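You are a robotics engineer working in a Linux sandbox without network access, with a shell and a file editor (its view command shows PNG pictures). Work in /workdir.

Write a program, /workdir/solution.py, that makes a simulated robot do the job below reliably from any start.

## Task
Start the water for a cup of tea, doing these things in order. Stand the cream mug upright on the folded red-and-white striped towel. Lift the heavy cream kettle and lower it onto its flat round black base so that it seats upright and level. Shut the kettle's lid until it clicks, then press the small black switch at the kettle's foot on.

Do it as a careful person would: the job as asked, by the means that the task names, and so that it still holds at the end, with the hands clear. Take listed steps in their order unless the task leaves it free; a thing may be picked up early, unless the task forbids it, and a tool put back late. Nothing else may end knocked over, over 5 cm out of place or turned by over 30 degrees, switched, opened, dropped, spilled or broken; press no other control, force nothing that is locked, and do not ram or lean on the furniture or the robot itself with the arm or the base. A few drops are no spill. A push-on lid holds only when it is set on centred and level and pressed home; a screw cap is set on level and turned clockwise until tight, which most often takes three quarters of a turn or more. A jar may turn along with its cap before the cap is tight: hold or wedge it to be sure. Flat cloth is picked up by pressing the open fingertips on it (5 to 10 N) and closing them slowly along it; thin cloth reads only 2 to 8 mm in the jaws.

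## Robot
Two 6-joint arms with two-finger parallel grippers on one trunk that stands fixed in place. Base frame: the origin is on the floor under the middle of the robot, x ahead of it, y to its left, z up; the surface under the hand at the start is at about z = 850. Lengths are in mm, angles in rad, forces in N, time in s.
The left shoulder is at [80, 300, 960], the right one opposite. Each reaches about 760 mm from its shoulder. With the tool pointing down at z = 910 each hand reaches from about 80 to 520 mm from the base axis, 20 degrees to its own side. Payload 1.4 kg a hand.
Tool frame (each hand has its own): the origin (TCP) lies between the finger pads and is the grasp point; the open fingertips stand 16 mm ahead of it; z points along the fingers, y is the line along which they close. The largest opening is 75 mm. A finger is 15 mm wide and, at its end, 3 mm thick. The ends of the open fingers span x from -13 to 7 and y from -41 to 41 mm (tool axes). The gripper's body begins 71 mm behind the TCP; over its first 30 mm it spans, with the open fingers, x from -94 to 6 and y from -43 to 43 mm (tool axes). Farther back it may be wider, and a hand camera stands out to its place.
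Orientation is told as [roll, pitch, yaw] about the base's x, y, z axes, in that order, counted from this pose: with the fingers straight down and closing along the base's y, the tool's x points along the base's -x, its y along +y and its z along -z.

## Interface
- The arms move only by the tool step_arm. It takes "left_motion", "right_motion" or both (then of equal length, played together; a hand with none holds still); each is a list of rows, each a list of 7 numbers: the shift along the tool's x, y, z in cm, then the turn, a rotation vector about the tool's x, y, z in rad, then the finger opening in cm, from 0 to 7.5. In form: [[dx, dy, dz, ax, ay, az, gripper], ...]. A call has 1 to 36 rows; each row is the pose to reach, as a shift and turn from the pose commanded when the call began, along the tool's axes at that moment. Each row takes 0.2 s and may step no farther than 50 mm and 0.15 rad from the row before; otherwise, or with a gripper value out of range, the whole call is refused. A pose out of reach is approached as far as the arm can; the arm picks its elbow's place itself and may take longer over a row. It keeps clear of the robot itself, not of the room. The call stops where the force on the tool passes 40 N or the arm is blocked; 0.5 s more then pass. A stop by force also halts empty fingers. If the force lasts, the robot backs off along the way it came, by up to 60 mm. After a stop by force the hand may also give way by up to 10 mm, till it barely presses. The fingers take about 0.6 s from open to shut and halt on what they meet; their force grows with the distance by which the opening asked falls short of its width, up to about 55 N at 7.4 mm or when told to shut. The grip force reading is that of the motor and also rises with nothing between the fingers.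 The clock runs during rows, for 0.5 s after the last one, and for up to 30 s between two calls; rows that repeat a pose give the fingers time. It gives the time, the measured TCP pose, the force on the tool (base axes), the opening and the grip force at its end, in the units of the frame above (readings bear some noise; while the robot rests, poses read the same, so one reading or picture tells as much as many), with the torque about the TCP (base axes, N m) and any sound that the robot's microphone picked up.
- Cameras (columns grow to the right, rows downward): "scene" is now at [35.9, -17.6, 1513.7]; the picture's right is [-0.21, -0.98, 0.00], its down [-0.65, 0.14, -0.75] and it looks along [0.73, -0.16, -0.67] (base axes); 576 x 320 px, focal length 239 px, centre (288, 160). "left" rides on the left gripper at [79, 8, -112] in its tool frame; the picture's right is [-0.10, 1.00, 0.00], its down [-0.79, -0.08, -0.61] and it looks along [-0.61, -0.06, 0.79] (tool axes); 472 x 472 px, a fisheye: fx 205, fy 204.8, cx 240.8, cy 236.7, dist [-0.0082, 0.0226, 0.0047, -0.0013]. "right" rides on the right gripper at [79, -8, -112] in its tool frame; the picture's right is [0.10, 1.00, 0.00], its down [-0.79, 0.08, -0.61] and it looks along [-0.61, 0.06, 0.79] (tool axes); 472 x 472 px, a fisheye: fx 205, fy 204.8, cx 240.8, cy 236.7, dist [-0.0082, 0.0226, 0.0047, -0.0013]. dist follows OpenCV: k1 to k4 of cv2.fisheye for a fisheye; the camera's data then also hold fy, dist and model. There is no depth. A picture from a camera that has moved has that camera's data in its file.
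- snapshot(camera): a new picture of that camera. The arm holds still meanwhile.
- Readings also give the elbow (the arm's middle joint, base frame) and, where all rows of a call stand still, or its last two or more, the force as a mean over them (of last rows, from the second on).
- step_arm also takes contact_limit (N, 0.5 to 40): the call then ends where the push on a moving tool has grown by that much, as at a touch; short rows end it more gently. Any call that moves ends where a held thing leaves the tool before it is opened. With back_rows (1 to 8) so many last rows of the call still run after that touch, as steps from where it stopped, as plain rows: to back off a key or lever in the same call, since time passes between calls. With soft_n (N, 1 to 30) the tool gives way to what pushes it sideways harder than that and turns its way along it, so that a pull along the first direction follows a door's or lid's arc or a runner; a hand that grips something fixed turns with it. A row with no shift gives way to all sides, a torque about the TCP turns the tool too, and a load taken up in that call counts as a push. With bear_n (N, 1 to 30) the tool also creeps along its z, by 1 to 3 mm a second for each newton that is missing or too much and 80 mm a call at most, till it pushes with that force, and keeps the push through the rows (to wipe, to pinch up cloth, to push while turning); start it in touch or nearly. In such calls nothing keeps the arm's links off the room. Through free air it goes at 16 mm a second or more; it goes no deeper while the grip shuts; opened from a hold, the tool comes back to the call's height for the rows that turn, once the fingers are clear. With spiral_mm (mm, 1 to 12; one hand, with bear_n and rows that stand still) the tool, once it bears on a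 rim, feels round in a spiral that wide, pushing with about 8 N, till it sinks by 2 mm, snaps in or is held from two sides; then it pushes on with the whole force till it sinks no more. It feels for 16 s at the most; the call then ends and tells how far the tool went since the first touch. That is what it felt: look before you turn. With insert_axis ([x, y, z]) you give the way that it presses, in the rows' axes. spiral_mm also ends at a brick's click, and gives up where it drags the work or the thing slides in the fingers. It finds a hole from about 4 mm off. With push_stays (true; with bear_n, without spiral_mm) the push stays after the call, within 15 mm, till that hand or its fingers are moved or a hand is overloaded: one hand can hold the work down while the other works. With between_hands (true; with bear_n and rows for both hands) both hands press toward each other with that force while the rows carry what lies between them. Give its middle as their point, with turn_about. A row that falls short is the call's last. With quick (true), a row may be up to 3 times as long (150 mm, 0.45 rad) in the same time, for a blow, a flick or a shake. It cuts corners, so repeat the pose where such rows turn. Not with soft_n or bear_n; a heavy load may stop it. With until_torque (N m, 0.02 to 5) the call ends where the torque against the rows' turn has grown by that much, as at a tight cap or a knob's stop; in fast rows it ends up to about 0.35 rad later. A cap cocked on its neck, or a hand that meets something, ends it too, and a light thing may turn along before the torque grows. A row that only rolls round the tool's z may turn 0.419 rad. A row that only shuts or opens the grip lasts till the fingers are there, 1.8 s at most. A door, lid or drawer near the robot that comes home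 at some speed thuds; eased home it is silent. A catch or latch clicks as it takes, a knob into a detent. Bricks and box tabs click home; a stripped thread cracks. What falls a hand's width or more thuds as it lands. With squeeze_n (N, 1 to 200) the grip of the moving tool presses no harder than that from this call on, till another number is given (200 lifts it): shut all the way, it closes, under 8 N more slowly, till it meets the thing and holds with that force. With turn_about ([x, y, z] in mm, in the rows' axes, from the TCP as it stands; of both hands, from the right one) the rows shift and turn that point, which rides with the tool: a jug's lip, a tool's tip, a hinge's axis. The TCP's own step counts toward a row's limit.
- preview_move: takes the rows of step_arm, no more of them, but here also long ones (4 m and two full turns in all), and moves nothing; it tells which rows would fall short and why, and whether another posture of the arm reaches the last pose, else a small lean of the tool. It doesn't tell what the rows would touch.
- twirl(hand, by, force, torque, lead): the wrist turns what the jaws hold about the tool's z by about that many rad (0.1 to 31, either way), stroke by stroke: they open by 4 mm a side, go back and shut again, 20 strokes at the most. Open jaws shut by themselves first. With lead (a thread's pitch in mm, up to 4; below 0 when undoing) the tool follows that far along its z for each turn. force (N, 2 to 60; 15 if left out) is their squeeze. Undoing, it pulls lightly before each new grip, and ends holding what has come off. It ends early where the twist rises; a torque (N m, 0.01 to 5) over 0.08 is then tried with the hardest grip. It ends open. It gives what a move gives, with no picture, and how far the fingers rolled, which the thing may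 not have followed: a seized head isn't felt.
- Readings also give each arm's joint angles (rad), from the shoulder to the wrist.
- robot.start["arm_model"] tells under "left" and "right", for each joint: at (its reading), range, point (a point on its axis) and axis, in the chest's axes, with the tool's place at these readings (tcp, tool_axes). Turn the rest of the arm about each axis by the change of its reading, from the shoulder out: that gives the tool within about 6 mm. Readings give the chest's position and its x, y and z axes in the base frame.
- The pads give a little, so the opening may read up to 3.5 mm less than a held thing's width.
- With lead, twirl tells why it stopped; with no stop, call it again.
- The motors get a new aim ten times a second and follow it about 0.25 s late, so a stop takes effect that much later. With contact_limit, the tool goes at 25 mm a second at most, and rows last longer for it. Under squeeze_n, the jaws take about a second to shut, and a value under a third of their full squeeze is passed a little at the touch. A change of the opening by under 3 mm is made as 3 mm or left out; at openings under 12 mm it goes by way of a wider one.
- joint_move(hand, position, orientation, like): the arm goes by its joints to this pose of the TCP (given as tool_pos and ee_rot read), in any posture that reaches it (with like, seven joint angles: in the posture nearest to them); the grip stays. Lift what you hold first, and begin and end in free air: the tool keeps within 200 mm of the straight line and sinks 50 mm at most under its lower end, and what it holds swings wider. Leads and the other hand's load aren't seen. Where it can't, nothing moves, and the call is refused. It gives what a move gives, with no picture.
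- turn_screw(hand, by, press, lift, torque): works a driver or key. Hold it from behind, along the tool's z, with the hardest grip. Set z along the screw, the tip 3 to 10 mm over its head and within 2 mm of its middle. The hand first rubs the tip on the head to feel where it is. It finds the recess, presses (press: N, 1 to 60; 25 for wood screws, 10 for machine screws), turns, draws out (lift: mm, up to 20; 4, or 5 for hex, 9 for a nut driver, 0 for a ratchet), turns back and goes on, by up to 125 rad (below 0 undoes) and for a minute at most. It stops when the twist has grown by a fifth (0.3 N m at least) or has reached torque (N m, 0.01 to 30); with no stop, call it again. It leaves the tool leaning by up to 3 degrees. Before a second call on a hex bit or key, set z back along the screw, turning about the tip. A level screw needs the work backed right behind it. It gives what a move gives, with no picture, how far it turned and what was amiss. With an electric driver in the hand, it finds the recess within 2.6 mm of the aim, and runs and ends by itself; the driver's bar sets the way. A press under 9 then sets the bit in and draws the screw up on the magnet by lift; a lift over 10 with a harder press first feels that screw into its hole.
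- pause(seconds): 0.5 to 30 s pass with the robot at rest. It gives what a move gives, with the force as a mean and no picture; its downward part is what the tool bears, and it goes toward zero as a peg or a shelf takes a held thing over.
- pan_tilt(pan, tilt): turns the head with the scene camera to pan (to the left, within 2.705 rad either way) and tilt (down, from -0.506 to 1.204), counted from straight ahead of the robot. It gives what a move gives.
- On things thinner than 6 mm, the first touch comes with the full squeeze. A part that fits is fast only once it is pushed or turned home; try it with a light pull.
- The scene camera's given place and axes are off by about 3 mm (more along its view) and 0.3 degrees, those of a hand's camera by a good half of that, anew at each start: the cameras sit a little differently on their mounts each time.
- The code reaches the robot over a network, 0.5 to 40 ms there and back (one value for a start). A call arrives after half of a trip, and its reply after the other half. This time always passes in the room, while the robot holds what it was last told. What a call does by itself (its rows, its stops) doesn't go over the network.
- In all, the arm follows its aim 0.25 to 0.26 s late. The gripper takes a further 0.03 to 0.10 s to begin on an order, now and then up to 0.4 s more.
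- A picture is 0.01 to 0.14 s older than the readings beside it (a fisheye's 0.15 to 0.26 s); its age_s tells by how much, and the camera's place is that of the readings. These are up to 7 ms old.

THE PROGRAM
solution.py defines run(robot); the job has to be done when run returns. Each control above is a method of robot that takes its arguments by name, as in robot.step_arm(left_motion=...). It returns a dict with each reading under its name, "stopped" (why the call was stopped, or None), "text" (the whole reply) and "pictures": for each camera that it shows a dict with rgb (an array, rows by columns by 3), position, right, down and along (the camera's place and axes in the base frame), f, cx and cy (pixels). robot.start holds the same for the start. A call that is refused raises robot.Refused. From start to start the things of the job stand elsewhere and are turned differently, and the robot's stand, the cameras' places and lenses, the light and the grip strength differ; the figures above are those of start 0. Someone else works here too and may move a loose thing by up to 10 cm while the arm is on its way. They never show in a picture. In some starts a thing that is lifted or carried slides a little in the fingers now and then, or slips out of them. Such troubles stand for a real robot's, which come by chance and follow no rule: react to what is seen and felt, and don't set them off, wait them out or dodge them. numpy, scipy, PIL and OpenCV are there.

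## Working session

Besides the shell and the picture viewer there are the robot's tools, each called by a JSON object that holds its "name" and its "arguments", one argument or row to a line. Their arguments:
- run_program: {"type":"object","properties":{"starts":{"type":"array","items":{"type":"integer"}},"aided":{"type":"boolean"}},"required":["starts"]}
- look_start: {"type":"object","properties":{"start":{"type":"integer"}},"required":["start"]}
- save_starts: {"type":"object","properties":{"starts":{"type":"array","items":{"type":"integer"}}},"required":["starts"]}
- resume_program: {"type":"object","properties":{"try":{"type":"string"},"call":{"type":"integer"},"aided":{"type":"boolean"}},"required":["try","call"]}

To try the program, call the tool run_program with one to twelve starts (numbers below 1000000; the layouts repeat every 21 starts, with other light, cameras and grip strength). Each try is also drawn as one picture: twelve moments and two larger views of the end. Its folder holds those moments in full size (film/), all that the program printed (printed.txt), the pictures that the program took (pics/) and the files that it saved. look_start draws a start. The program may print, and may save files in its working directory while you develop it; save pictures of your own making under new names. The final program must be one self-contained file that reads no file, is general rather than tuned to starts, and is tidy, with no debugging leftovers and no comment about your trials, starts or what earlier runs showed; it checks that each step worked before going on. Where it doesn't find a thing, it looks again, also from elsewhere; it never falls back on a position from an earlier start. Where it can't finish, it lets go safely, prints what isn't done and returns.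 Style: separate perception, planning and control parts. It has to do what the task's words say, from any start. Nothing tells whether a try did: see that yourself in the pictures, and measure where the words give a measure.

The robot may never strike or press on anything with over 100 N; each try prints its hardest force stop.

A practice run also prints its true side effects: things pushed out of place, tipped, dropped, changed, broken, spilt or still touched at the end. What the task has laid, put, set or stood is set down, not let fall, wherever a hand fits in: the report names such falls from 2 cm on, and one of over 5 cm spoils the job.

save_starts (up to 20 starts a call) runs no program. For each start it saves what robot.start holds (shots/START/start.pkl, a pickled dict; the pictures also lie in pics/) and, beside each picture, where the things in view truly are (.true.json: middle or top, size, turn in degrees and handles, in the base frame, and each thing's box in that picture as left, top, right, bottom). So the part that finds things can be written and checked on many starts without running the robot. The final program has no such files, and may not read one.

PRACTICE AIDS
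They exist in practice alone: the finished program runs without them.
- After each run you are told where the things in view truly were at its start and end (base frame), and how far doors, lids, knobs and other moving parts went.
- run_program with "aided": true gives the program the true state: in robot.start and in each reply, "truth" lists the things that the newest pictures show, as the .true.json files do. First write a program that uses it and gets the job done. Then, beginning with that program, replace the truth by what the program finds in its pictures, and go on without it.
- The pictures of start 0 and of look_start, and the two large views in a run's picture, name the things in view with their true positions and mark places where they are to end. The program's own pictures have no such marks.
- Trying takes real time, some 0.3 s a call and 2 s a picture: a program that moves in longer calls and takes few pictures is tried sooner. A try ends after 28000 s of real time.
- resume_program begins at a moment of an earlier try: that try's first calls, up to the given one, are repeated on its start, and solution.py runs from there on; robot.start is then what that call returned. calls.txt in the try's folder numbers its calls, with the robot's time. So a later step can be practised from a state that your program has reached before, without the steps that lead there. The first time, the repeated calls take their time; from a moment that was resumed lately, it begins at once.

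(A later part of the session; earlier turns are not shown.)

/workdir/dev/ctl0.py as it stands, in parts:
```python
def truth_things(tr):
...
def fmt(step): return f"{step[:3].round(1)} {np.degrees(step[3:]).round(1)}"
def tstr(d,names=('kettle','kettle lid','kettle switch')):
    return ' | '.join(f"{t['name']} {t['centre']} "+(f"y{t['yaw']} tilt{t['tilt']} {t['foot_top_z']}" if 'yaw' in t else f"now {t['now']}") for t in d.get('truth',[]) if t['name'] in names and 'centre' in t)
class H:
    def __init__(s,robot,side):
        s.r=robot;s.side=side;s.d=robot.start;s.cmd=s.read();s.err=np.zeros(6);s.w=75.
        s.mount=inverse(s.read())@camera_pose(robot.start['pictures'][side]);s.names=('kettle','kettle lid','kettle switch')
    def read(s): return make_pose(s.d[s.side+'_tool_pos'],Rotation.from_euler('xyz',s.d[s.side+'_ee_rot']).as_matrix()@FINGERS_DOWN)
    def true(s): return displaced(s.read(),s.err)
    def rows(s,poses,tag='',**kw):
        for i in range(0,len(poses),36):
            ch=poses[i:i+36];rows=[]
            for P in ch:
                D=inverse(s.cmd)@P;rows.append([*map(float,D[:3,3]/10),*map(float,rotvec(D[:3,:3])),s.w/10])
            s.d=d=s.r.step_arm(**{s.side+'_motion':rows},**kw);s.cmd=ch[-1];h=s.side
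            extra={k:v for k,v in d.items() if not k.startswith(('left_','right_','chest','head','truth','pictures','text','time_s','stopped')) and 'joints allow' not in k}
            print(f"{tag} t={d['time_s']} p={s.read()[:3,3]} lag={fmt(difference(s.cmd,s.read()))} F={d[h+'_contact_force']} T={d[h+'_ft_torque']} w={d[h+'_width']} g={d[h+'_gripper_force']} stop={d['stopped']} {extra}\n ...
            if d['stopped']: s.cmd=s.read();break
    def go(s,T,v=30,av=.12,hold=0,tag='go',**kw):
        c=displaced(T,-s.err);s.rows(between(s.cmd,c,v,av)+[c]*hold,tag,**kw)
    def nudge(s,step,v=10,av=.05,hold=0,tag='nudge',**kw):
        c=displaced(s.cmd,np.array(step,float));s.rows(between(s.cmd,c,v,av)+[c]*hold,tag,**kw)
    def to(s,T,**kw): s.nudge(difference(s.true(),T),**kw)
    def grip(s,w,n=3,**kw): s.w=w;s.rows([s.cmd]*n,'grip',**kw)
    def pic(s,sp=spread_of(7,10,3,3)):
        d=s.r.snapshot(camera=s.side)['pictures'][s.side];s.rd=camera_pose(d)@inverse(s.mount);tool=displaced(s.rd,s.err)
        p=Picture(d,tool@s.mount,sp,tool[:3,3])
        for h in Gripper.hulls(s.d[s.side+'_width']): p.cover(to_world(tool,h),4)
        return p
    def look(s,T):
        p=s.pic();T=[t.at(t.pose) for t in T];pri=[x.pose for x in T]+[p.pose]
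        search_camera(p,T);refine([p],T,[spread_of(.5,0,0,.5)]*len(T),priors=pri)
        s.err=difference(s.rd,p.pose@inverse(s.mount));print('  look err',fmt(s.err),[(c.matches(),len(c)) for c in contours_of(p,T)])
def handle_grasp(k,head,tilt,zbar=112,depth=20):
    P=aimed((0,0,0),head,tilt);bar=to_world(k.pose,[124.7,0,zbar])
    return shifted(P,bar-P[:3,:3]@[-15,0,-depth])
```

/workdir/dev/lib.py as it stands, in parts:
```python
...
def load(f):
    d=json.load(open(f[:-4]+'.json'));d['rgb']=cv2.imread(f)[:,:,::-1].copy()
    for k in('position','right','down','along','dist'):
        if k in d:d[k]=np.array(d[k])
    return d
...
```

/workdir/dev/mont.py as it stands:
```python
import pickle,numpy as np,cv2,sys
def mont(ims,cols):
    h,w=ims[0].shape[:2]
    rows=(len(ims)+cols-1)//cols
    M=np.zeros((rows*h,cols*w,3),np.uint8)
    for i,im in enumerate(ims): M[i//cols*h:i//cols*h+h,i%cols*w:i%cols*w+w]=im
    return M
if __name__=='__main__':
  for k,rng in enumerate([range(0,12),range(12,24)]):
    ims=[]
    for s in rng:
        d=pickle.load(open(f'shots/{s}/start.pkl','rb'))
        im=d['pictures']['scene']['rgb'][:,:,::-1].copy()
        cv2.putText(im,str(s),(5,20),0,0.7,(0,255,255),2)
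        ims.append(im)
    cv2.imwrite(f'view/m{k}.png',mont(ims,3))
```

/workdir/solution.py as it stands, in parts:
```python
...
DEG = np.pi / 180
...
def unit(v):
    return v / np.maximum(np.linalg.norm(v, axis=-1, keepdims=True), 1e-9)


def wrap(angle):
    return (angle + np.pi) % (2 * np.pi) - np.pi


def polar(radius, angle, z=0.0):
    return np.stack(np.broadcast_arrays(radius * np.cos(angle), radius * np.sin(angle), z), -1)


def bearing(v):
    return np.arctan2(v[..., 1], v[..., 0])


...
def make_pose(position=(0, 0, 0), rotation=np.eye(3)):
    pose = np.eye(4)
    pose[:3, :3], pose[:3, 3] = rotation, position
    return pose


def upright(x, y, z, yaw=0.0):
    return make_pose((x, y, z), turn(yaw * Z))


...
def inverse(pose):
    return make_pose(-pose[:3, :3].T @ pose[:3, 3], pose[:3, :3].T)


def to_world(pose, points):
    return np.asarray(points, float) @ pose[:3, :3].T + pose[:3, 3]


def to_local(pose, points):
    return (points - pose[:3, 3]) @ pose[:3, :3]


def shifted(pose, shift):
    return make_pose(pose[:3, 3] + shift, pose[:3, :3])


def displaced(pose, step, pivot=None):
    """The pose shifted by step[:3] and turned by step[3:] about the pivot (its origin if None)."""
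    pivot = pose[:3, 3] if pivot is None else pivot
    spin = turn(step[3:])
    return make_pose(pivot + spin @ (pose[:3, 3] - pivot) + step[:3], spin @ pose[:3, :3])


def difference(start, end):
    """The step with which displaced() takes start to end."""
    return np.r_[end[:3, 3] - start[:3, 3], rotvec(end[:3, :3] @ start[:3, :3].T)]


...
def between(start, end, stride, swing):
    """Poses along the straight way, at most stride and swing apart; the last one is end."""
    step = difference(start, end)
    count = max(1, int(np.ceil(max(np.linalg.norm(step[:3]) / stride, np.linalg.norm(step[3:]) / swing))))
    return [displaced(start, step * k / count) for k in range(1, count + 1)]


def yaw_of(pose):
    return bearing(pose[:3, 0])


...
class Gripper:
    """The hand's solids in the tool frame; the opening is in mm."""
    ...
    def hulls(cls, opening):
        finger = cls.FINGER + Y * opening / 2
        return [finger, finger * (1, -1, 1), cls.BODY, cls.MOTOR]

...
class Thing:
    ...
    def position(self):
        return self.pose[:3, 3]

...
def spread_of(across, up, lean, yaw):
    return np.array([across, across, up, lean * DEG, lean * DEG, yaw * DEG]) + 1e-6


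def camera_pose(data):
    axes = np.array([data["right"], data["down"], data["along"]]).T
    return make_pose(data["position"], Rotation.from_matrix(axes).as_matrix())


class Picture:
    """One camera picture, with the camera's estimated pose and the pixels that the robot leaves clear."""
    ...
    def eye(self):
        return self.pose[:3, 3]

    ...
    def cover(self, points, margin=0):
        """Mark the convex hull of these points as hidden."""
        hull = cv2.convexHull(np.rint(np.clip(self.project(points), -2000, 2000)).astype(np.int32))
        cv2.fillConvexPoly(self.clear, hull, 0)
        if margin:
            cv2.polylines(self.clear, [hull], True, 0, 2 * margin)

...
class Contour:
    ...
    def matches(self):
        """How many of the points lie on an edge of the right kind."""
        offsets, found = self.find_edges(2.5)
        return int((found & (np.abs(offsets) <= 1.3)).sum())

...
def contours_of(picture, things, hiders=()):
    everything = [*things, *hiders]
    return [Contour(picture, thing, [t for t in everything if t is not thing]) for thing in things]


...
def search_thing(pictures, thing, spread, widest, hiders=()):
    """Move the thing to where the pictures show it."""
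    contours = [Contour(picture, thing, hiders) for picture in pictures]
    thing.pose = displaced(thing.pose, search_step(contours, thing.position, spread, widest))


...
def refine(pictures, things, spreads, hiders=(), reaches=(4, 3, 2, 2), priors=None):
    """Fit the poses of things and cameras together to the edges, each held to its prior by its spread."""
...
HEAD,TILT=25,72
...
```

{"name": "run_program", "arguments": {
  "starts": [0],
  "aided": true
}}

```text
start 0: the program ran to its end; ended at 44 s after 30 calls; force stops 0; side effects: none; picture: runs/007_start0/film.png
truly, at the start (base frame, mm): mug middle [463.0, -151.0, 897.0], turned 106.0 degrees; folded tea towel middle [487.0, 132.0, 858.0], turned -137.0 degrees; kettle middle [669.0, -136.0, 948.0], turned -85.0 degrees; kettle base top [712.0, -389.0, 867.0], turned -175.0 degrees; kettle lid middle [672.0, -157.0, 1106.0], turned to 81.9 degrees (shut 0.0, open 82.0); kettle switch middle [575.0, -167.0, 872.0], turned to -0.0 degrees (shut 0.0, open 14.0); tasting bowl middle [467.0, 381.0, 878.0], turned 5.0 degrees; tasting bowl middle [456.0, 521.0, 878.0], turned 5.0 degrees; wooden spoon middle [540.0, -518.0, 858.0], turned -85.0 degrees; tasting counter fifth bay top drawer middle [547.0, 214.0, 706.0], slid to -0.0 (shut 0.0, open 336.0); kettle base middle [712.0, -389.0, 861.0], turned 95.0 degrees; tasting bowl middle [444.0, 660.0, 878.0], turned 5.0 degrees; tasting counter sixth door middle [460.0, -388.0, 461.0], turned to 0.0 degrees (shut 0.0, open 92.0); rice cooker heat dial middle [755.0, 322.0, 902.0], turned to 210.0 degrees (shut 210.0, open 0.0)
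truly, at the end (base frame, mm): mug middle [463.0, -151.0, 897.0], turned 106.0 degrees; folded tea towel middle [487.0, 132.0, 858.0], turned -137.0 degrees; kettle middle [670.0, -140.0, 948.0], turned -85.0 degrees; kettle base top [712.0, -389.0, 867.0], turned -175.0 degrees; kettle lid middle [673.0, -161.0, 1106.0], turned to 81.9 degrees (shut 0.0, open 82.0); kettle switch middle [576.0, -173.0, 872.0], turned to 0.0 degrees (shut 0.0, open 14.0); tasting bowl middle [467.0, 381.0, 878.0], turned 5.0 degrees; kettle base middle [712.0, -389.0, 861.0], turned 95.0 degrees; tasting bowl middle [456.0, 521.0, 878.0], turned 5.0 degrees; blender speed dial middle [921.0, -184.0, 935.0], turned to 0.0 degrees (shut 0.0, open 120.0); wooden spoon middle [540.0, -518.0, 858.0], turned -85.0 degrees; tasting counter fifth bay top drawer middle [547.0, 214.0, 706.0], slid to -0.0 (shut 0.0, open 336.0); saucepan lid middle [930.0, -381.0, 965.0], turned -85.0 degrees; saucepan middle [937.0, -464.0, 899.0], turned -85.0 degrees; tasting bowl middle [444.0, 660.0, 878.0], turned 5.0 degrees; blender middle [1014.0, -176.0, 925.0], turned -85.0 degrees
truly, parts that move: kettle lid turns from 0 (shut) to 82 (open) degrees: 81.9 at the start, 81.9 to 82 on the way, 81.9 at the end; kettle switch turns from 0 (shut) to 14 (open) degrees: -0 at the start, -0 to -0 on the way, 0 at the end; tasting counter fifth bay top drawer slides from 0 (shut) to 336 (open) mm: -0 at the start, -0 to -0 on the way, -0 at the end; tasting counter sixth door turns from 0 (shut) to 92 (open) degrees: 0 at the start, 0 to 0 on the way, 0 at the end; rice cooker heat dial turns from 210 (shut) to 0 (open) degrees: 210 at the start, 210 to 210 on the way, 210 at the end; blender speed dial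 turns from 0 (shut) to 120 (open) degrees: 0 at the start, 0 to 0 on the way, 0 at the end
, -172.0, 900.0] now -0.0 [0.2, 1.3, -10.4] [-0.56, -0.76, -0.13]
down t=33.0 p=[ 682.7 -225.4  961.4] lag=[ -7.4  -8.5 -57.7] [-4.   7.2 -0.6] F=[9.4, 0.1, -4.3] T=[-0.47, -0.58, 0.11] w=21.0 g=55.1 stop=None {}
      kettle [666.0, -142.0, 958.0] y-87.0 tilt9 [849.0, 1068.0] | kettle lid [692.0, -160.0, 1115.0] now 81.9 | kettle switch [561.0, -172.0, 898.0] now -0.0
down t=34.5 p=[ 682.8 -224.8  958.5] lag=[ -7.3  -7.9 -45.6] [-3.5  5.7  0. ] F=[6.7, -0.2, -4.4] T=[-0.37, -0.49, 0.13] w=21.0 g=54.9 stop=None {}
      kettle [666.0, -143.0, 956.0] y-86.0 tilt7 [849.0, 1063.0] | kettle lid [687.0, -163.0, 1113.0] now 81.9 | kettle switch [562.0, -174.0, 893.0] now -0.0
down t=36.0 p=[ 684.6 -223.9  955.6] lag=[ -5.5  -7.  -33.5] [-3.   4.   0.3] F=[4.9, -1.9, -3.0] T=[-0.24, -0.47, 0.28] w=21.0 g=55.2 stop=None {}
      kettle [667.0, -142.0, 954.0] y-86.0 tilt5 [849.0, 1060.0] | kettle lid [684.0, -163.0, 1112.0] now 81.9 | kettle switch [565.0, -173.0, 888.0] now -0.0
down t=37.5 p=[ 685.2 -223.4  953.3] lag=[ -4.9  -6.5 -20.8] [-2.7  2.7  0.4] F=[1.0, -0.7, -1.8] T=[-0.24, -0.55, 0.16] w=21.0 g=55.2 stop=None {}
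      kettle [667.0, -142.0, 953.0] y-86.0 tilt4 [848.0, 1057.0] | kettle lid [681.0, -164.0, 1110.0] now 81.9 | kettle switch [568.0, -173.0, 883.0] now 0.0
down t=39.1 p=[ 685.9 -222.9  951. ] lag=[-4.2 -6.  -8.1] [-2.6  1.3  0.6] F=[-2.7, -1.2, -0.4] T=[-0.32, -0.48, 0.19] w=21.0 g=54.7 stop=None {}
      kettle [668.0, -141.0, 951.0] y-85.0 tilt3 [849.0, 1053.0] | kettle lid [677.0, -164.0, 1109.0] now 81.9 | kettle switch [570.0, -172.0, 879.0] now 0.0
down t=40.6 p=[ 688.9 -221.8  948.9] lag=[-1.2 -4.9  4.8] [-2.6 -0.7  0.8] F=[-1.8, -1.4, 1.8] T=[-0.45, -0.33, 0.14] w=21.0 g=54.5 stop=None {}
      kettle [670.0, -140.0, 948.0] y-85.0 tilt1 [849.0, 1048.0] | kettle lid [674.0, -163.0, 1107.0] now 81.9 | kettle switch [576.0, -172.0, 873.0] now 0.0
grip t=41.9 p=[ 687.9 -218.9  948.5] lag=[-2.2 -2.   4.4] [-0.4  0.3 -0. ] F=[-2.0, -1.1, 1.2] T=[-0.05, 0.08, 0.07] w=45.0 g=0.2 stop=None {}
      kettle [670.0, -140.0, 948.0] y-84.0 tilt0 [850.0, 1046.0] | kettle lid [673.0, -161.0, 1106.0] now 82.0 | kettle switch [576.0, -173.0, 872.0] now 0.0
nudge t=44.0 p=[ 622.2 -246.9  938.1] lag=[ 0.1  1.7 -6. ] [ 0.1  1.1 -0.4] F=[6.6, 0.2, -1.0] T=[0.0, 0.07, -0.03] w=45.0 g=0.1 stop=None {}
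      kettle [670.0, -140.0, 948.0] y-85.0 tilt0 [850.0, 1046.0] | kettle lid [673.0, -161.0, 1106.0] now 81.9 | kettle switch [576.0, -173.0, 872.0] now 0.0
```

```bash
cd /workdir; cat $(ls -d runs/*/ | tail -1)printed.txt | sed 's/ | kettle switch.*//; s/kettle lid \[[^]]*\]/lid/' | cut -c1-230
```

```text
[ 690.2 -222.8  941.6] (np.float64(94.4883619061269), np.float64(1.1523943732809308))
go t=1.4 p=[ 396.3 -301.8  988.9] lag=[-1.2 -0.7 -5.2] [ 0.   0.6 -0.1] F=[-5.2, 0.2, -2.6] T=[-0.02, -0.02, -0.02] w=75.0 g=0.0 stop=None {}
      kettle [669.0, -136.0, 948.0] y-85.0 tilt0 [850.0, 1046.0] | lid now 81.9
go t=4.1 p=[ 622.5 -252.7 1010.1] lag=[0.3 1.8 8.5] [-0.3 -0.7  0. ] F=[1.4, 0.2, 3.5] T=[-0.01, 0.12, -0.06] w=45.0 g=0.1 stop=None {}
      kettle [669.0, -136.0, 948.0] y-85.0 tilt0 [850.0, 1046.0] | lid now 81.9
  look err [-0.7 -1.4 -7.9] [0.  2.3 1.9] [(0, 0), (94, 116), (23, 24)]
go t=5.4 p=[ 623.2 -254.3  956.6] lag=[ 0.4 -1.2  7.1] [-0.2 -0.5  0.2] F=[0.6, -0.3, 1.6] T=[-0.03, 0.1, 0.03] w=45.0 g=0.2 stop=None {}
      kettle [669.0, -136.0, 948.0] y-85.0 tilt0 [850.0, 1046.0] | lid now 81.9
  look err [ 2.7 -1.4 -6.4] [0.4 1.7 2.2] [(3, 3), (86, 108), (30, 32)]
nudge t=6.9 p=[ 643.2 -241.   945.7] lag=[-3.1 -1.8  4.9] [ 0.1 -0.7  0. ] F=[-5.1, -0.2, 0.5] T=[-0.03, -0.13, 0.08] w=45.0 g=0.1 stop=None {}
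      kettle [669.0, -136.0, 948.0] y-85.0 tilt0 [850.0, 1046.0] | lid now 81.9
  look err [ 2.3 -3.8 -8.2] [0.  1.3 1.8] [(0, 0), (79, 99), (29, 31)]
nudge t=9.0 p=[ 688.7 -218.2  950.5] lag=[-2.3 -1.1  5.6] [-0.1 -0.7  0.1] F=[-6.5, -1.0, 0.6] T=[0.0, -0.13, 0.08] w=45.0 g=0.0 stop=None {}
      kettle [669.0, -136.0, 948.0] y-85.0 tilt0 [850.0, 1046.0] | lid now 81.9
  look err [ 2.4 -4.8 -8.1] [0.  1.3 2. ] [(0, 0), (61, 72), (19, 21)]
miss [ 0.9 -0.2  0.8] [-0.2  0.   0.2]
nudge t=10.1 p=[ 688.8 -218.3  948.6] lag=[-1.3 -1.4  4.5] [-0.3 -0.5  0.3] F=[-5.8, 0.1, 0.2] T=[-0.02, -0.05, -0.01] w=45.0 g=0.1 stop=None {}
      kettle [669.0, -136.0, 948.0] y-85.0 tilt0 [850.0, 1046.0] | lid now 81.9
grip t=11.8 p=[ 689.6 -219.6  949. ] lag=[-0.5 -2.7  4.9] [-2.2 -1.4  0.9] F=[-6.0, -0.5, 1.1] T=[-0.5, 0.01, 0.07] w=21.0 g=55.0 stop=None {}
      kettle [670.0, -137.0, 948.0] y-85.0 tilt0 [849.0, 1047.0] | lid now 81.9
lift t=13.3 p=[ 689.3 -219.6  950.2] lag=[-0.8 -2.7 -8.9] [-2.7 -0.9  1. ] F=[-4.6, 0.2, -4.4] T=[-0.28, -0.93, 0.04] w=21.0 g=55.0 stop=None {}
      kettle [670.0, -136.0, 948.0] y-85.0 tilt0 [850.0, 1047.0] | lid now 81.9
lift t=14.9 p=[ 689.7 -220.9  952.1] lag=[ -0.4  -4.  -22. ] [-2.7  0.3  0.3] F=[-0.9, 0.2, -6.5] T=[-0.22, -1.01, -0.07] w=21.0 g=55.1 stop=None {}
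      kettle [671.0, -136.0, 950.0] y-85.0 tilt2 [849.0, 1050.0] | lid now 81.9
lift t=16.4 p=[ 689.  -221.8  954.6] lag=[ -1.1  -4.9 -34.5] [-2.9  2.  -0.1] F=[0.6, 0.1, -8.0] T=[-0.31, -0.95, -0.08] w=21.0 g=54.6 stop=None {}
      kettle [671.0, -137.0, 952.0] y-86.0 tilt3 [850.0, 1055.0] | lid now 81.9
lift t=17.9 p=[ 688.2 -223.   957.2] lag=[ -1.9  -6.1 -46.9] [-3.2  3.7 -0.4] F=[1.0, -0.4, -8.9] T=[-0.38, -0.94, -0.11] w=21.0 g=54.7 stop=None {}
      kettle [671.0, -138.0, 954.0] y-86.0 tilt5 [850.0, 1059.0] | lid now 81.9
lift t=19.4 p=[ 685.3 -224.9  959.9] lag=[ -4.8  -8.  -59.2] [-3.6  5.8 -0.9] F=[1.0, -0.1, -9.8] T=[-0.35, -0.82, -0.11] w=21.0 g=55.3 stop=None {}
      kettle [669.0, -140.0, 957.0] y-87.0 tilt7 [849.0, 1064.0] | lid now 81.9
lift t=20.9 p=[ 682.1 -226.6  963.3] lag=[ -8.   -9.7 -70.8] [-4.2  7.7 -1.1] F=[0.6, 0.1, -10.9] T=[-0.54, -0.8, -0.09] w=21.0 g=55.2 stop=None {}
      kettle [666.0, -141.0, 959.0] y-87.0 tilt9 [848.0, 1070.0] | lid now 81.9
kettle [666.0, -141.0, 959.0] y-87.0 tilt9 [848.0, 1070.0] | lid now 81.9
down t=33.0 p=[ 682.7 -225.4  961.4] lag=[ -7.4  -8.5 -57.7] [-4.   7.2 -0.6] F=[9.4, 0.1, -4.3] T=[-0.47, -0.58, 0.11] w=21.0 g=55.1 stop=None {}
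      kettle [666.0, -142.0, 958.0] y-87.0 tilt9 [849.0, 1068.0] | lid now 81.9
down t=34.5 p=[ 682.8 -224.8  958.5] lag=[ -7.3  -7.9 -45.6] [-3.5  5.7  0. ] F=[6.7, -0.2, -4.4] T=[-0.37, -0.49, 0.13] w=21.0 g=54.9 stop=None {}
      kettle [666.0, -143.0, 956.0] y-86.0 tilt7 [849.0, 1063.0] | lid now 81.9
down t=36.0 p=[ 684.6 -223.9  955.6] lag=[ -5.5  -7.  -33.5] [-3.   4.   0.3] F=[4.9, -1.9, -3.0] T=[-0.24, -0.47, 0.28] w=21.0 g=55.2 stop=None {}
      kettle [667.0, -142.0, 954.0] y-86.0 tilt5 [849.0, 1060.0] | lid now 81.9
down t=37.5 p=[ 685.2 -223.4  953.3] lag=[ -4.9  -6.5 -20.8] [-2.7  2.7  0.4] F=[1.0, -0.7, -1.8] T=[-0.24, -0.55, 0.16] w=21.0 g=55.2 stop=None {}
      kettle [667.0, -142.0, 953.0] y-86.0 tilt4 [848.0, 1057.0] | lid now 81.9
down t=39.1 p=[ 685.9 -222.9  951. ] lag=[-4.2 -6.  -8.1] [-2.6  1.3  0.6] F=[-2.7, -1.2, -0.4] T=[-0.32, -0.48, 0.19] w=21.0 g=54.7 stop=None {}
      kettle [668.0, -141.0, 951.0] y-85.0 tilt3 [849.0, 1053.0] | lid now 81.9
down t=40.6 p=[ 688.9 -221.8  948.9] lag=[-1.2 -4.9  4.8] [-2.6 -0.7  0.8] F=[-1.8, -1.4, 1.8] T=[-0.45, -0.33, 0.14] w=21.0 g=54.5 stop=None {}
      kettle [670.0, -140.0, 948.0] y-85.0 tilt1 [849.0, 1048.0] | lid now 81.9
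grip t=41.9 p=[ 687.9 -218.9  948.5] lag=[-2.2 -2.   4.4] [-0.4  0.3 -0. ] F=[-2.0, -1.1, 1.2] T=[-0.05, 0.08, 0.07] w=45.0 g=0.2 stop=None {}
      kettle [670.0, -140.0, 948.0] y-84.0 tilt0 [850.0, 1046.0] | lid now 82.0
nudge t=44.0 p=[ 622.2 -246.9  938.1] lag=[ 0.1  1.7 -6. ] [ 0.1  1.1 -0.4] F=[6.6, 0.2, -1.0] T=[0.0, 0.07, -0.03] w=45.0 g=0.1 stop=None {}
      kettle [670.0, -140.0, 948.0] y-85.0 tilt0 [850.0, 1046.0] | lid now 81.9
```

```bash
cd /workdir; cat > src/40_arm.py <<'E'
# ======================================================================== planning

class ArmModel:
    """Closed-form kinematics of one arm: base turn, three pitch joints, wrist yaw and wrist roll."""
    STIFFNESS = 1e3 * np.array([80.0, 80.0, 80.0, 40.0, 10.0, 10.0])  # N mm per rad

    def __init__(self, start, side):
        model = start["arm_model"][side]
        points = np.array(model["point"]) + start["chest position"]
        axes, at = np.array(model["axis"]), np.array(model["at"])
        tool = make_pose(np.add(model["tcp"], start["chest position"]), np.array(model["tool_axes"]).T)
        foot, shoulder, _, elbow, wrist, on_yaw_axis, on_roll_axis = points
        hub = on_roll_axis + axes[6] * ((on_yaw_axis - on_roll_axis) @ axes[6])
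        self.foot = np.r_[foot[:2], shoulder[2]]
        self.offset, self.upper, self.fore, self.link = (
            np.linalg.norm(b - a) for a, b in ((self.foot, shoulder), (shoulder, elbow), (elbow, wrist), (wrist, hub)))
        self.hub = to_local(tool, hub) * (1, 0, 1)
        self.straight = at[3] - np.arccos(unit(elbow - shoulder) @ unit(wrist - elbow))
        self.ranges = np.array(model["range"])[[0, 1, 3, 4, 5, 6]]
        self.ranges[4] -= np.pi / 2
        self.ranges[2, 0] = self.straight

    def joints(self, poses):
        """The joint angles for tool poses; out of reach, the elbow comes out straight."""
        poses = np.asarray(poses)
        hub = poses[..., :3, :3] @ self.hub + poses[..., :3, 3]
        ahead = unit((hub - self.foot) * (1, 1, 0))
        across = np.cross(Z, ahead)
        sideways = np.clip((poses[..., :3, 2] * across).sum(-1), -1, 1)
        link = unit(poses[..., :3, 2] - sideways[..., None] * across)
        span = hub - self.link * link - self.foot - self.offset * ahead
        bend = np.arccos(np.clip(((span ** 2).sum(-1) - self.upper ** 2 - self.fore ** 2)
                                 / (2 * self.upper * self.fore), -1, 1))
        lift = (np.arctan2((span * ahead).sum(-1), span[..., 2])
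                - np.arctan2(self.fore * np.sin(bend), self.upper + self.fore * np.cos(bend)))
        pitch = wrap(np.arctan2((link * ahead).sum(-1), link[..., 2]) - lift - bend - self.straight)
        yaw_axis = np.cross(across, link)
        roll = np.arctan2((poses[..., :3, 1] * yaw_axis).sum(-1), (poses[..., :3, 0] * yaw_axis).sum(-1))
        return np.stack([bearing(ahead), lift, bend + self.straight, pitch, np.arcsin(sideways), roll], -1)

    def chain(self, joints):
        """For joint angles: the tool pose, and a point on each joint's axis with that axis."""
        base, lift, bend, pitch, yaw, roll = np.moveaxis(np.asarray(joints), -1, 0)
        ahead, across = polar(1.0, base), polar(1.0, base + np.pi / 2)
        upper, fore, link = (polar(np.sin(a), base, np.cos(a))
                             for a in (lift, lift + bend - self.straight, lift + bend + pitch))
        shoulder = self.foot + self.offset * ahead
        elbow = shoulder + self.upper * upper
        wrist = elbow + self.fore * fore
        hub = wrist + self.link * link
        yaw_axis = np.cross(across, link)
        fingers = np.cos(yaw)[..., None] * link + np.sin(yaw)[..., None] * across
        closing = np.cos(roll)[..., None] * np.cross(fingers, yaw_axis) + np.sin(roll)[..., None] * yaw_axis
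        pose = np.zeros(np.shape(base) + (4, 4))
        pose[..., :3, :3] = np.stack([np.cross(closing, fingers), closing, fingers], -1)
        pose[..., :3, 3] = hub - pose[..., :3, :3] @ self.hub
        pose[..., 3, 3] = 1
        points = np.stack([self.foot + 0 * ahead, shoulder, elbow, wrist, hub, hub], -2)
        return pose, points, np.stack([Z + 0 * ahead, across, across, across, -yaw_axis, -fingers], -2)

    def spare_travel(self, joints):
        """How far the joint that is nearest to a limit can still go."""
        return np.minimum(joints - self.ranges[:, 0], self.ranges[:, 1] - joints).min(-1)

    def torques(self, joints, force, point):
        """The joint torques (N mm) of a force that acts at a point given in the tool frame."""
        pose, points, axes = self.chain(joints)
        point = pose[..., :3, :3] @ point + pose[..., :3, 3]
        return (np.cross(point[..., None, :] - points, force) * axes).sum(-1)


E
python3 - <<'E'
s=open('/workdir/dev/ctl0.py').read()
s=s.replace("s.w=75.\n","s.w=75.;s.log=[];s.A=ArmModel(robot.start,side);s.verbose=True\n")
s=s.replace("            if d['stopped']: s.cmd","            s.log.append(dict(tag=tag,cmd=s.cmd,read=s.read(),F=d[h+'_contact_force'],T=d[h+'_ft_torque'],truth=d.get('truth')))\n            if d['stopped']: s.cmd")
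s=s.replace("""\\n      {tstr(d,s.names)}")""",""" {tstr(d,s.names)}")""").replace("s.names=('kettle','kettle lid','kettle switch')","s.names=('kettle',)")
s+='''
def save(h):
    import pickle;pickle.dump(h.log,open('log.pkl','wb'))
'''
open('/workdir/dev/ctl0.py','w').write(s)
E
cat > dev/e5.py <<'E'
def run(robot):
    T=truth_things(robot.start['truth']);k=T['kettle']
    h=H(robot,'right');A=h.A;G=handle_grasp(k,HEAD*DEG,TILT*DEG)
    back=-polar(75.,HEAD*DEG)
    h.go(shifted(h.read(),110*Z));h.w=45
    h.go(shifted(G,back+60*Z));h.look(T.values())
    h.go(shifted(G,back));h.look(T.values())
    h.to(G);h.look(T.values());print('miss',fmt(difference(G,h.true())))
    h.to(G);h.grip(0,5);h.pic()
    P0=h.read();com=to_local(h.true(),to_world(k.pose,[8,0,80]))
    def cmd(P,W):
        q=A.joints(P);return A.chain(q-A.torques(q,-W*Z,com)/K)[0]
    K=1e3*np.array([80,80,80,40,10,10.])
    prev=(P0,0)
    for dz,W in [(0,3),(0,6),(0,9),(10,11),(20,12),(30,13),(40,14),(50,15),(60,15),(40,15),(20,15),(0,12),(0,9),(0,6),(0,3),(0,0)]:
        P=shifted(P0,dz*Z);c=cmd(P,W)
        h.rows(between(h.cmd,c,8,.03)+[c]*2,f'dz{dz} W{W}');print('     off',fmt(difference(P,h.read())))
        if dz==60: h.pic();robot.snapshot(camera='scene')
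    h.grip(45);h.nudge([*back,0,0,0]);save(h)
E
(cat src/*.py dev/ctl0.py; echo "HEAD,TILT=25,72"; cat dev/e5.py) > solution.py
```

```text
(no output)
```

{"name": "run_program", "arguments": {
  "starts": [0],
  "aided": true
}}

```text
start 0: the program ran to its end; ended at 40 s after 30 calls; force stops 0; side effects: none; picture: runs/008_start0/film.png
truly, at the start (base frame, mm): mug middle [463.0, -151.0, 897.0], turned 106.0 degrees; folded tea towel middle [487.0, 132.0, 858.0], turned -137.0 degrees; kettle middle [669.0, -136.0, 948.0], turned -85.0 degrees; kettle base top [712.0, -389.0, 867.0], turned -175.0 degrees; kettle lid middle [672.0, -157.0, 1106.0], turned to 81.9 degrees (shut 0.0, open 82.0); kettle switch middle [575.0, -167.0, 872.0], turned to -0.0 degrees (shut 0.0, open 14.0); tasting bowl middle [467.0, 381.0, 878.0], turned 5.0 degrees; tasting bowl middle [456.0, 521.0, 878.0], turned 5.0 degrees; wooden spoon middle [540.0, -518.0, 858.0], turned -85.0 degrees; tasting counter fifth bay top drawer middle [547.0, 214.0, 706.0], slid to -0.0 (shut 0.0, open 336.0); kettle base middle [712.0, -389.0, 861.0], turned 95.0 degrees; tasting bowl middle [444.0, 660.0, 878.0], turned 5.0 degrees; tasting counter sixth door middle [460.0, -388.0, 461.0], turned to 0.0 degrees (shut 0.0, open 92.0); rice cooker heat dial middle [755.0, 322.0, 902.0], turned to 210.0 degrees (shut 210.0, open 0.0)
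truly, at the end (base frame, mm): mug middle [463.0, -151.0, 897.0], turned 106.0 degrees; folded tea towel middle [487.0, 132.0, 858.0], turned -137.0 degrees; kettle middle [665.0, -137.0, 948.0], turned -83.0 degrees; kettle base top [712.0, -389.0, 867.0], turned -175.0 degrees; kettle lid middle [669.0, -158.0, 1106.0], turned to 81.8 degrees (shut 0.0, open 82.0); kettle switch middle [572.0, -172.0, 872.0], turned to 0.0 degrees (shut 0.0, open 14.0); tasting bowl middle [467.0, 381.0, 878.0], turned 5.0 degrees; kettle base middle [712.0, -389.0, 861.0], turned 95.0 degrees; tasting bowl middle [456.0, 521.0, 878.0], turned 5.0 degrees; blender speed dial middle [921.0, -184.0, 935.0], turned to 0.0 degrees (shut 0.0, open 120.0); wooden spoon middle [540.0, -518.0, 858.0], turned -85.0 degrees; tasting counter fifth bay top drawer middle [547.0, 214.0, 706.0], slid to -0.0 (shut 0.0, open 336.0); saucepan lid middle [930.0, -381.0, 965.0], turned -85.0 degrees; saucepan middle [937.0, -464.0, 899.0], turned -85.0 degrees; tasting bowl middle [444.0, 660.0, 878.0], turned 5.0 degrees; blender middle [1014.0, -176.0, 925.0], turned -85.0 degrees
truly, parts that move: kettle lid turns from 0 (shut) to 82 (open) degrees: 81.9 at the start, 81.8 to 81.9 on the way, 81.8 at the end; kettle switch turns from 0 (shut) to 14 (open) degrees: -0 at the start, -0 to -0 on the way, 0 at the end; tasting counter fifth bay top drawer slides from 0 (shut) to 336 (open) mm: -0 at the start, -0 to -0 on the way, -0 at the end; tasting counter sixth door turns from 0 (shut) to 92 (open) degrees: 0 at the start, 0 to 0 on the way, 0 at the end; rice cooker heat dial turns from 210 (shut) to 0 (open) degrees: 210 at the start, 210 to 210 on the way, 210 at the end; blender speed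 dial turns from 0 (shut) to 120 (open) degrees: 0 at the start, 0 to 0 on the way, 0 at the end
.0]
     off [-17.1  -2.7 -36.3] [ 0.4  9.1 -1.6]
dz60 W15 t=25.0 p=[ 672.4 -222.   972.7] lag=[ -12.5  -21.2 -161.3] [-9.3 21.1 -3.6] F=[0.4, 0.1, -16.7] T=[-1.41, -0.58, -0.01] w=21.0 g=55.1 stop=None {} kettle [655.0, -140.0, 968.0] y-87.0 tilt10 [855.0, 1080.0]
     off [-17.6  -3.3 -37.1] [ 0.3  9.4 -1.7]
dz40 W15 t=26.5 p=[ 673.5 -222.2  969. ] lag=[ -15.   -21.6 -144.6] [-9.3 20.1 -3.7] F=[6.5, 0.1, -13.0] T=[-1.41, -0.35, -0.05] w=21.0 g=55.0 stop=None {} kettle [656.0, -140.0, 964.0] y-87.0 tilt9 [853.0, 1076.0]
     off [-16.5  -3.5 -20.8] [ 0.4  8.4 -1.8]
dz20 W15 t=28.0 p=[ 673.8 -221.9  962.5] lag=[ -18.3  -21.4 -130.6] [-9.2 19.  -3.8] F=[2.0, -0.6, -10.3] T=[-1.38, -0.29, -0.07] w=21.0 g=55.0 stop=None {} kettle [656.0, -140.0, 959.0] y-87.0 tilt8 [848.0, 1069.0]
     off [-16.2  -3.2  -7.3] [ 0.5  7.4 -1.8]
dz0 W12 t=30.2 p=[ 680.3 -220.3  956.3] lag=[-16.3 -16.5 -91.4] [-7.  13.5 -2.8] F=[-0.2, -0.6, -7.1] T=[-1.05, -0.3, -0.04] w=21.0 g=55.3 stop=None {} kettle [662.0, -138.0, 953.0] y-86.0 tilt5 [847.0, 1060.0]
     off [-9.7 -1.6  6.5] [ 0.8  4.3 -1.1]
dz0 W9 t=31.9 p=[ 681.7 -220.   955.4] lag=[-15.  -12.6 -67.6] [-5.6 10.4 -1.8] F=[-0.6, -0.6, -4.9] T=[-0.78, -0.35, 0.06] w=21.0 g=55.2 stop=None {} kettle [663.0, -137.0, 952.0] y-85.0 tilt4 [848.0, 1057.0]
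     off [-8.3 -1.3  5.6] [ 0.2  3.4 -0.7]
dz0 W6 t=33.6 p=[ 683.8 -218.9  953.8] lag=[-11.8  -7.8 -44.6] [-4.   6.8 -0.8] F=[-2.3, -0.1, -3.0] T=[-0.49, -0.4, 0.09] w=21.0 g=55.2 stop=None {} kettle [664.0, -137.0, 951.0] y-85.0 tilt3 [849.0, 1053.0]
     off [-6.2 -0.2  4. ] [-0.1  2.2 -0.1]
dz0 W3 t=35.3 p=[ 685.7 -218.8  952. ] lag=[ -7.6  -4.  -22. ] [-2.3  3.5  0.2] F=[-5.3, -0.1, -1.7] T=[-0.21, -0.46, 0.14] w=21.0 g=54.8 stop=None {} kettle [665.0, -137.0, 949.0] y-84.0 tilt1 [849.0, 1050.0]
     off [-4.3 -0.1  2.2] [-0.3  1.2  0.6]
dz0 W0 t=37.0 p=[ 687.5 -218.5  950. ] lag=[-2.5  0.2  0.2] [-0.7  0.1  1.1] F=[-4.2, -0.7, -0.1] T=[0.09, -0.51, 0.2] w=20.9 g=54.9 stop=None {} kettle [666.0, -137.0, 948.0] y-83.0 tilt0 [850.0, 1046.0]
     off [-2.5  0.2  0.2] [-0.7  0.1  1.1]
grip t=38.4 p=[ 687.7 -219.4  950. ] lag=[-2.3 -0.7  0.2] [-0.5  0.2  0.4] F=[-3.2, -1.0, 0.1] T=[-0.01, 0.05, 0.08] w=44.9 g=0.1 stop=None {} kettle [665.0, -137.0, 948.0] y-83.0 tilt0 [850.0, 1046.0]
nudge t=40.5 p=[ 622.5 -249.6  943.9] lag=[ 0.5  0.8 -5.9] [ 0.2  1.1 -0.2] F=[5.7, -0.2, -1.1] T=[0.04, 0.03, -0.08] w=44.9 g=0.1 stop=None {} kettle [665.0, -137.0, 948.0] y-83.0 tilt0 [850.0, 1046.0]
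```

```bash
cd /workdir; R=$(ls -d runs/*/ | tail -1); ls $R; cat > dev/stiff.py <<'E'
from lib import *
st=pickle.load(open('shots/0/start.pkl','rb'));A=ArmModel(st,'right')
L=pickle.load(open(sys.argv[1]+'log.pkl','rb'));D=[];TT=[]
for l in L:
    qc,q=A.joints(l['cmd']),A.joints(l['read']);P,pts,ax=A.chain(q)
    tau=(A.torques(q,np.array(l['F']),np.zeros(3))+ax@np.array(l['T'])*1e3)/1e3
    k=[t for t in l['truth'] if t['name']=='kettle'][0]
    print(l['tag'],np.array2string(q-qc,precision=3),np.array2string(tau,precision=2),l['F'],k['tilt'],k['foot_top_z'],l['read'][:3,3]);D.append(q-qc);TT.append(tau)
D=np.array(D);TT=np.array(TT)
for j in range(6):print(j,np.polyfit(D[:,j],TT[:,j],1))
E
python3 dev/stiff.py $R
```

```text
calls.txt
film
film.png
log.pkl
pics
printed.txt
solution.py
go [ 0.     0.004  0.013 -0.008 -0.    -0.   ] [-0.05  0.51  1.33  0.94 -0.05  0.03] [-4.4, -0.2, -2.1] 0 [850.0, 1046.0] [ 396.8 -301.1  989.9]
go [ 0.002 -0.012 -0.007  0.011  0.     0.003] [-0.01 -0.89 -0.88 -0.39 -0.03  0.03] [0.7, 0.1, 1.8] 0 [850.0, 1046.0] [ 621.7 -253.2 1009.1]
go [-0.005 -0.012 -0.009  0.013  0.005  0.003] [-0.4  -1.27 -1.2  -0.51 -0.08  0.02] [1.0, -0.7, 2.6] 0 [850.0, 1046.0] [ 623.2 -255.1  955.5]
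nudge [-0.003 -0.012  0.011 -0.01   0.006  0.002] [ 0.65 -0.29  1.77  0.85  0.54 -0.07] [-9.8, -0.3, 0.5] 0 [850.0, 1046.0] [ 685.6 -219.2  944.6]
nudge [-0.003 -0.012  0.01  -0.013  0.002  0.005] [-0.08 -0.33  1.11  0.54  0.26  0.01] [-6.8, -1.1, 0.4] 0 [850.0, 1046.0] [ 689.8 -217.9  950.3]
grip [-0.002 -0.012  0.005 -0.001  0.004  0.047] [-0.07 -0.63  0.88  0.16  0.19  0.44] [-7.5, -1.2, 0.0] 0 [850.0, 1047.0] [ 690.  -218.7  949.8]
dz0 W3 [ 0.     0.021  0.015  0.014 -0.012  0.038] [-0.32  1.01  1.16  0.4  -0.05  0.41] [-2.6, -1.0, -2.2] 0 [850.0, 1046.0] [ 690.3 -218.3  951.4]
dz0 W6 [-0.001  0.041  0.026  0.038 -0.026  0.069] [ 0.52  3.69  2.96  0.97 -0.12  0.68] [-2.7, 0.6, -7.4] 0 [850.0, 1046.0] [ 690.2 -218.8  952.8]
dz0 W9 [-0.002  0.064  0.036  0.059 -0.04   0.097] [-0.29  5.18  3.4   1.15 -0.55  1.03] [0.5, -0.3, -9.8] 0 [850.0, 1047.0] [ 690.6 -219.   954.1]
dz10 W11 [ 0.     0.087  0.045  0.09  -0.062  0.104] [-0.38  6.44  4.18  1.49 -0.73  1.13] [1.3, -0.3, -11.8] 2 [848.0, 1053.0] [ 688.8 -219.3  955.9]
dz20 W12 [-0.001  0.095  0.057  0.117 -0.068  0.112] [-0.63  7.57  5.26  2.02 -0.85  1.25] [0.2, -0.9, -13.6] 4 [848.0, 1057.0] [ 684.8 -220.5  957.8]
dz30 W13 [-0.001  0.104  0.065  0.155 -0.077  0.117] [-0.44  8.43  6.02  2.38 -0.85  1.18] [-0.3, -0.7, -15.0] 6 [847.0, 1063.0] [ 680.2 -220.8  959.7]
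dz40 W14 [ 0.     0.113  0.076  0.182 -0.087  0.122] [-0.51  8.91  5.56  1.99 -1.11  1.33] [3.8, -0.3, -15.7] 8 [846.0, 1067.0] [ 676.3 -221.1  961.8]
dz50 W15 [ 0.001  0.125  0.085  0.207 -0.096  0.13 ] [ 0.14 10.28  7.37  2.99 -0.96  1.25] [0.0, 0.3, -17.9] 10 [846.0, 1071.0] [ 672.9 -221.4  963.5]
dz60 W15 [ 0.     0.125  0.085  0.213 -0.097  0.13 ] [ 0.02  9.45  6.69  2.58 -1.01  1.39] [0.4, 0.1, -16.7] 10 [855.0, 1080.0] [ 672.4 -222.   972.7]
dz40 W15 [ 0.     0.107  0.061  0.238 -0.099  0.13 ] [-0.49  7.54  4.09  1.28 -1.23  1.39] [6.5, 0.1, -13.0] 9 [853.0, 1076.0] [ 673.5 -222.2  969. ]
dz20 W15 [ 0.001  0.085  0.055  0.247 -0.099  0.129] [-0.59  5.94  3.87  1.5  -1.04  1.3 ] [2.0, -0.6, -10.3] 8 [848.0, 1069.0] [ 673.8 -221.9  962.5]
dz0 W12 [-0.     0.054  0.04   0.184 -0.073  0.101] [-0.4   4.04  2.92  1.21 -0.64  1.02] [-0.2, -0.6, -7.1] 5 [847.0, 1060.0] [ 680.3 -220.3  956.3]
dz0 W9 [ 0.     0.036  0.029  0.15  -0.053  0.082] [-0.27  2.66  1.98  0.76 -0.38  0.83] [-0.6, -0.6, -4.9] 4 [848.0, 1057.0] [ 681.7 -220.   955.4]
dz0 W6 [ 0.     0.021  0.023  0.099 -0.031  0.061] [ 0.21  1.46  1.43  0.52 -0.04  0.56] [-2.3, -0.1, -3.0] 3 [849.0, 1053.0] [ 683.8 -218.9  953.8]
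dz0 W3 [-0.002  0.007  0.012  0.058 -0.006  0.04 ] [0.51 0.63 1.42 0.53 0.3  0.31] [-5.3, -0.1, -1.7] 1 [849.0, 1050.0] [ 685.7 -218.8  952. ]
dz0 W0 [-0.002 -0.007  0.003  0.013  0.017  0.019] [ 0.1  -0.41  0.42 -0.    0.33  0.13] [-4.2, -0.7, -0.1] 0 [850.0, 1046.0] [ 687.5 -218.5  950. ]
grip [-0.002 -0.008  0.006  0.01   0.007  0.011] [-0.29  0.02  0.69  0.41  0.09 -0.  ] [-3.2, -1.0, 0.1] 0 [850.0, 1046.0] [ 687.7 -219.4  950. ]
nudge [ 0.002  0.013 -0.009  0.015 -0.004 -0.005] [-0.48  0.53 -0.93 -0.42 -0.41  0.04] [5.7, -0.2, -1.1] 0 [850.0, 1046.0] [ 622.5 -249.6  943.9]
0 [-43.6  -0.2]
1 [75.8  0.1]
2 [80.   0.1]
3 [7.9 0.3]
4 [12.   0.1]
5 [10.7 -0. ]
```

```bash
cd /workdir; sed -i 's/80.0, 80.0, 80.0, 40.0, 10.0, 10.0/80.0, 80.0, 80.0, 10.0, 10.0, 10.0/' src/40_arm.py
cat >> dev/ctl0.py <<'E'
class HL(H):
    W=0.;com=np.zeros(3)
    def c(s,P,W):
        q=s.A.joints(P);return s.A.chain(q-s.A.torques(q,-W*Z,s.com)/s.A.STIFFNESS)[0]
    def carry(s,P,W=None,v=10,av=.03,tag='carry',hold=1,n=1,**kw):
        W=s.W if W is None else W
        n=max(n,len(between(s.aim,P,v,av)),int(abs(W-s.W)/1.0));st=difference(s.aim,P)
        s.rows([s.c(displaced(s.aim,st*k/n),s.W+(W-s.W)*k/n) for k in [*range(1,n+1)]+[n]*hold],tag,**kw)
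        s.aim,s.W=P,W;print('      off',fmt(difference(P,s.read())))
    def scene(s):
        d=s.r.snapshot(camera='scene')['pictures']['scene'];p=Picture(d,camera_pose(d),spread_of(2,2,.2,.2))
        T,pts,_=s.A.chain(s.A.joints(s.read()))
        for h in Gripper.hulls(s.d[s.side+'_width']): p.cover(to_world(s.true(),h),4)
        o=np.r_[np.eye(3),-np.eye(3)]*50
        for i in(1,2,3): p.cover(np.r_[pts[i]+o,pts[i+1]+o])
        return p
    def look_held(s,k,others):
        k.pose=s.true()@s.inhand
        p=s.pic(spread_of(10,15,3,3));sc=s.scene();others=[t.at(t.pose) for t in others]
        search_thing([p],k,spread_of(3,3,2,2),4);rel=inverse(p.pose)@k.pose
        search_thing([sc],k,spread_of(10,15,3,3),4);p.pose=k.pose@inverse(rel);p.pivot=(p.pose@inverse(s.mount))[:3,3]
        refine([p,sc],[k,*others],[spread_of(10,10,3,3)]+[spread_of(2,0,0,2)]*len(others),reaches=(6,4,3,2,2))
        tool=p.pose@inverse(s.mount);s.err=difference(s.rd,tool);old=s.inhand;s.inhand=inverse(tool)@k.pose
        print('  held err',fmt(s.err),'kettle',fmt(difference(np.eye(4),k.pose)),'slide',fmt(difference(tool@old,k.pose)),[o.position for o in others],[[(c.matches(),len(c)) for c in contours_of(q,[k,*others])] for q in(p,sc)])
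E
cat > dev/e6.py <<'E'
def run(robot):
    T=truth_things(robot.start['truth']);k=T['kettle'];b=T['base']
    robot.pan_tilt(pan=-0.1,tilt=0.75)
    h=HL(robot,'right');A=h.A;G=handle_grasp(k,HEAD*DEG,TILT*DEG)
    back=-polar(75.,HEAD*DEG)
    h.go(shifted(h.read(),110*Z));h.w=45
    h.go(shifted(G,back+60*Z));h.look(T.values())
    h.go(shifted(G,back));h.look(T.values())
    h.to(G);h.look(T.values());print('miss',fmt(difference(G,h.true())))
    h.to(G);h.grip(0,5);h.inhand=inverse(h.true())@k.pose;others=[b,T['mug']];h.look_held(k,others)
    h.aim=h.read();h.com=to_local(h.true(),to_world(k.pose,[8,0,80]))
    def bring(K,**kw): h.carry(displaced(h.aim,difference(h.true(),K@inverse(h.inhand))),**kw)
    h.carry(h.aim,12);h.look_held(k,others)
    h.carry(shifted(h.aim,50*Z),14);h.look_held(k,others)
    bring(upright(*k.position[:2],895,yaw_of(k.pose)));h.look_held(k,others)
    goal=upright(*b.position[:2],892,YAW*DEG)
    bring(goal,v=15);h.look_held(k,others)
    bring(goal);h.look_held(k,others)
    bring(shifted(goal,-10*Z),v=4);h.look_held(k,others)
    bring(shifted(goal,-28*Z),v=4);h.look_held(k,others)
    h.carry(h.aim,7);h.look_held(k,others)
    h.carry(h.aim,0);h.look_held(k,others)
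    h.grip(45);h.nudge([*(-80*unit(h.true()[:3,2]*(1,1,0))),0,0,0]);h.look([k,b]);save(h)
E
(cat src/*.py dev/ctl0.py; echo "HEAD,TILT,YAW=25,72,-110"; cat dev/e6.py) > solution.py
```

```text
(no output)
```

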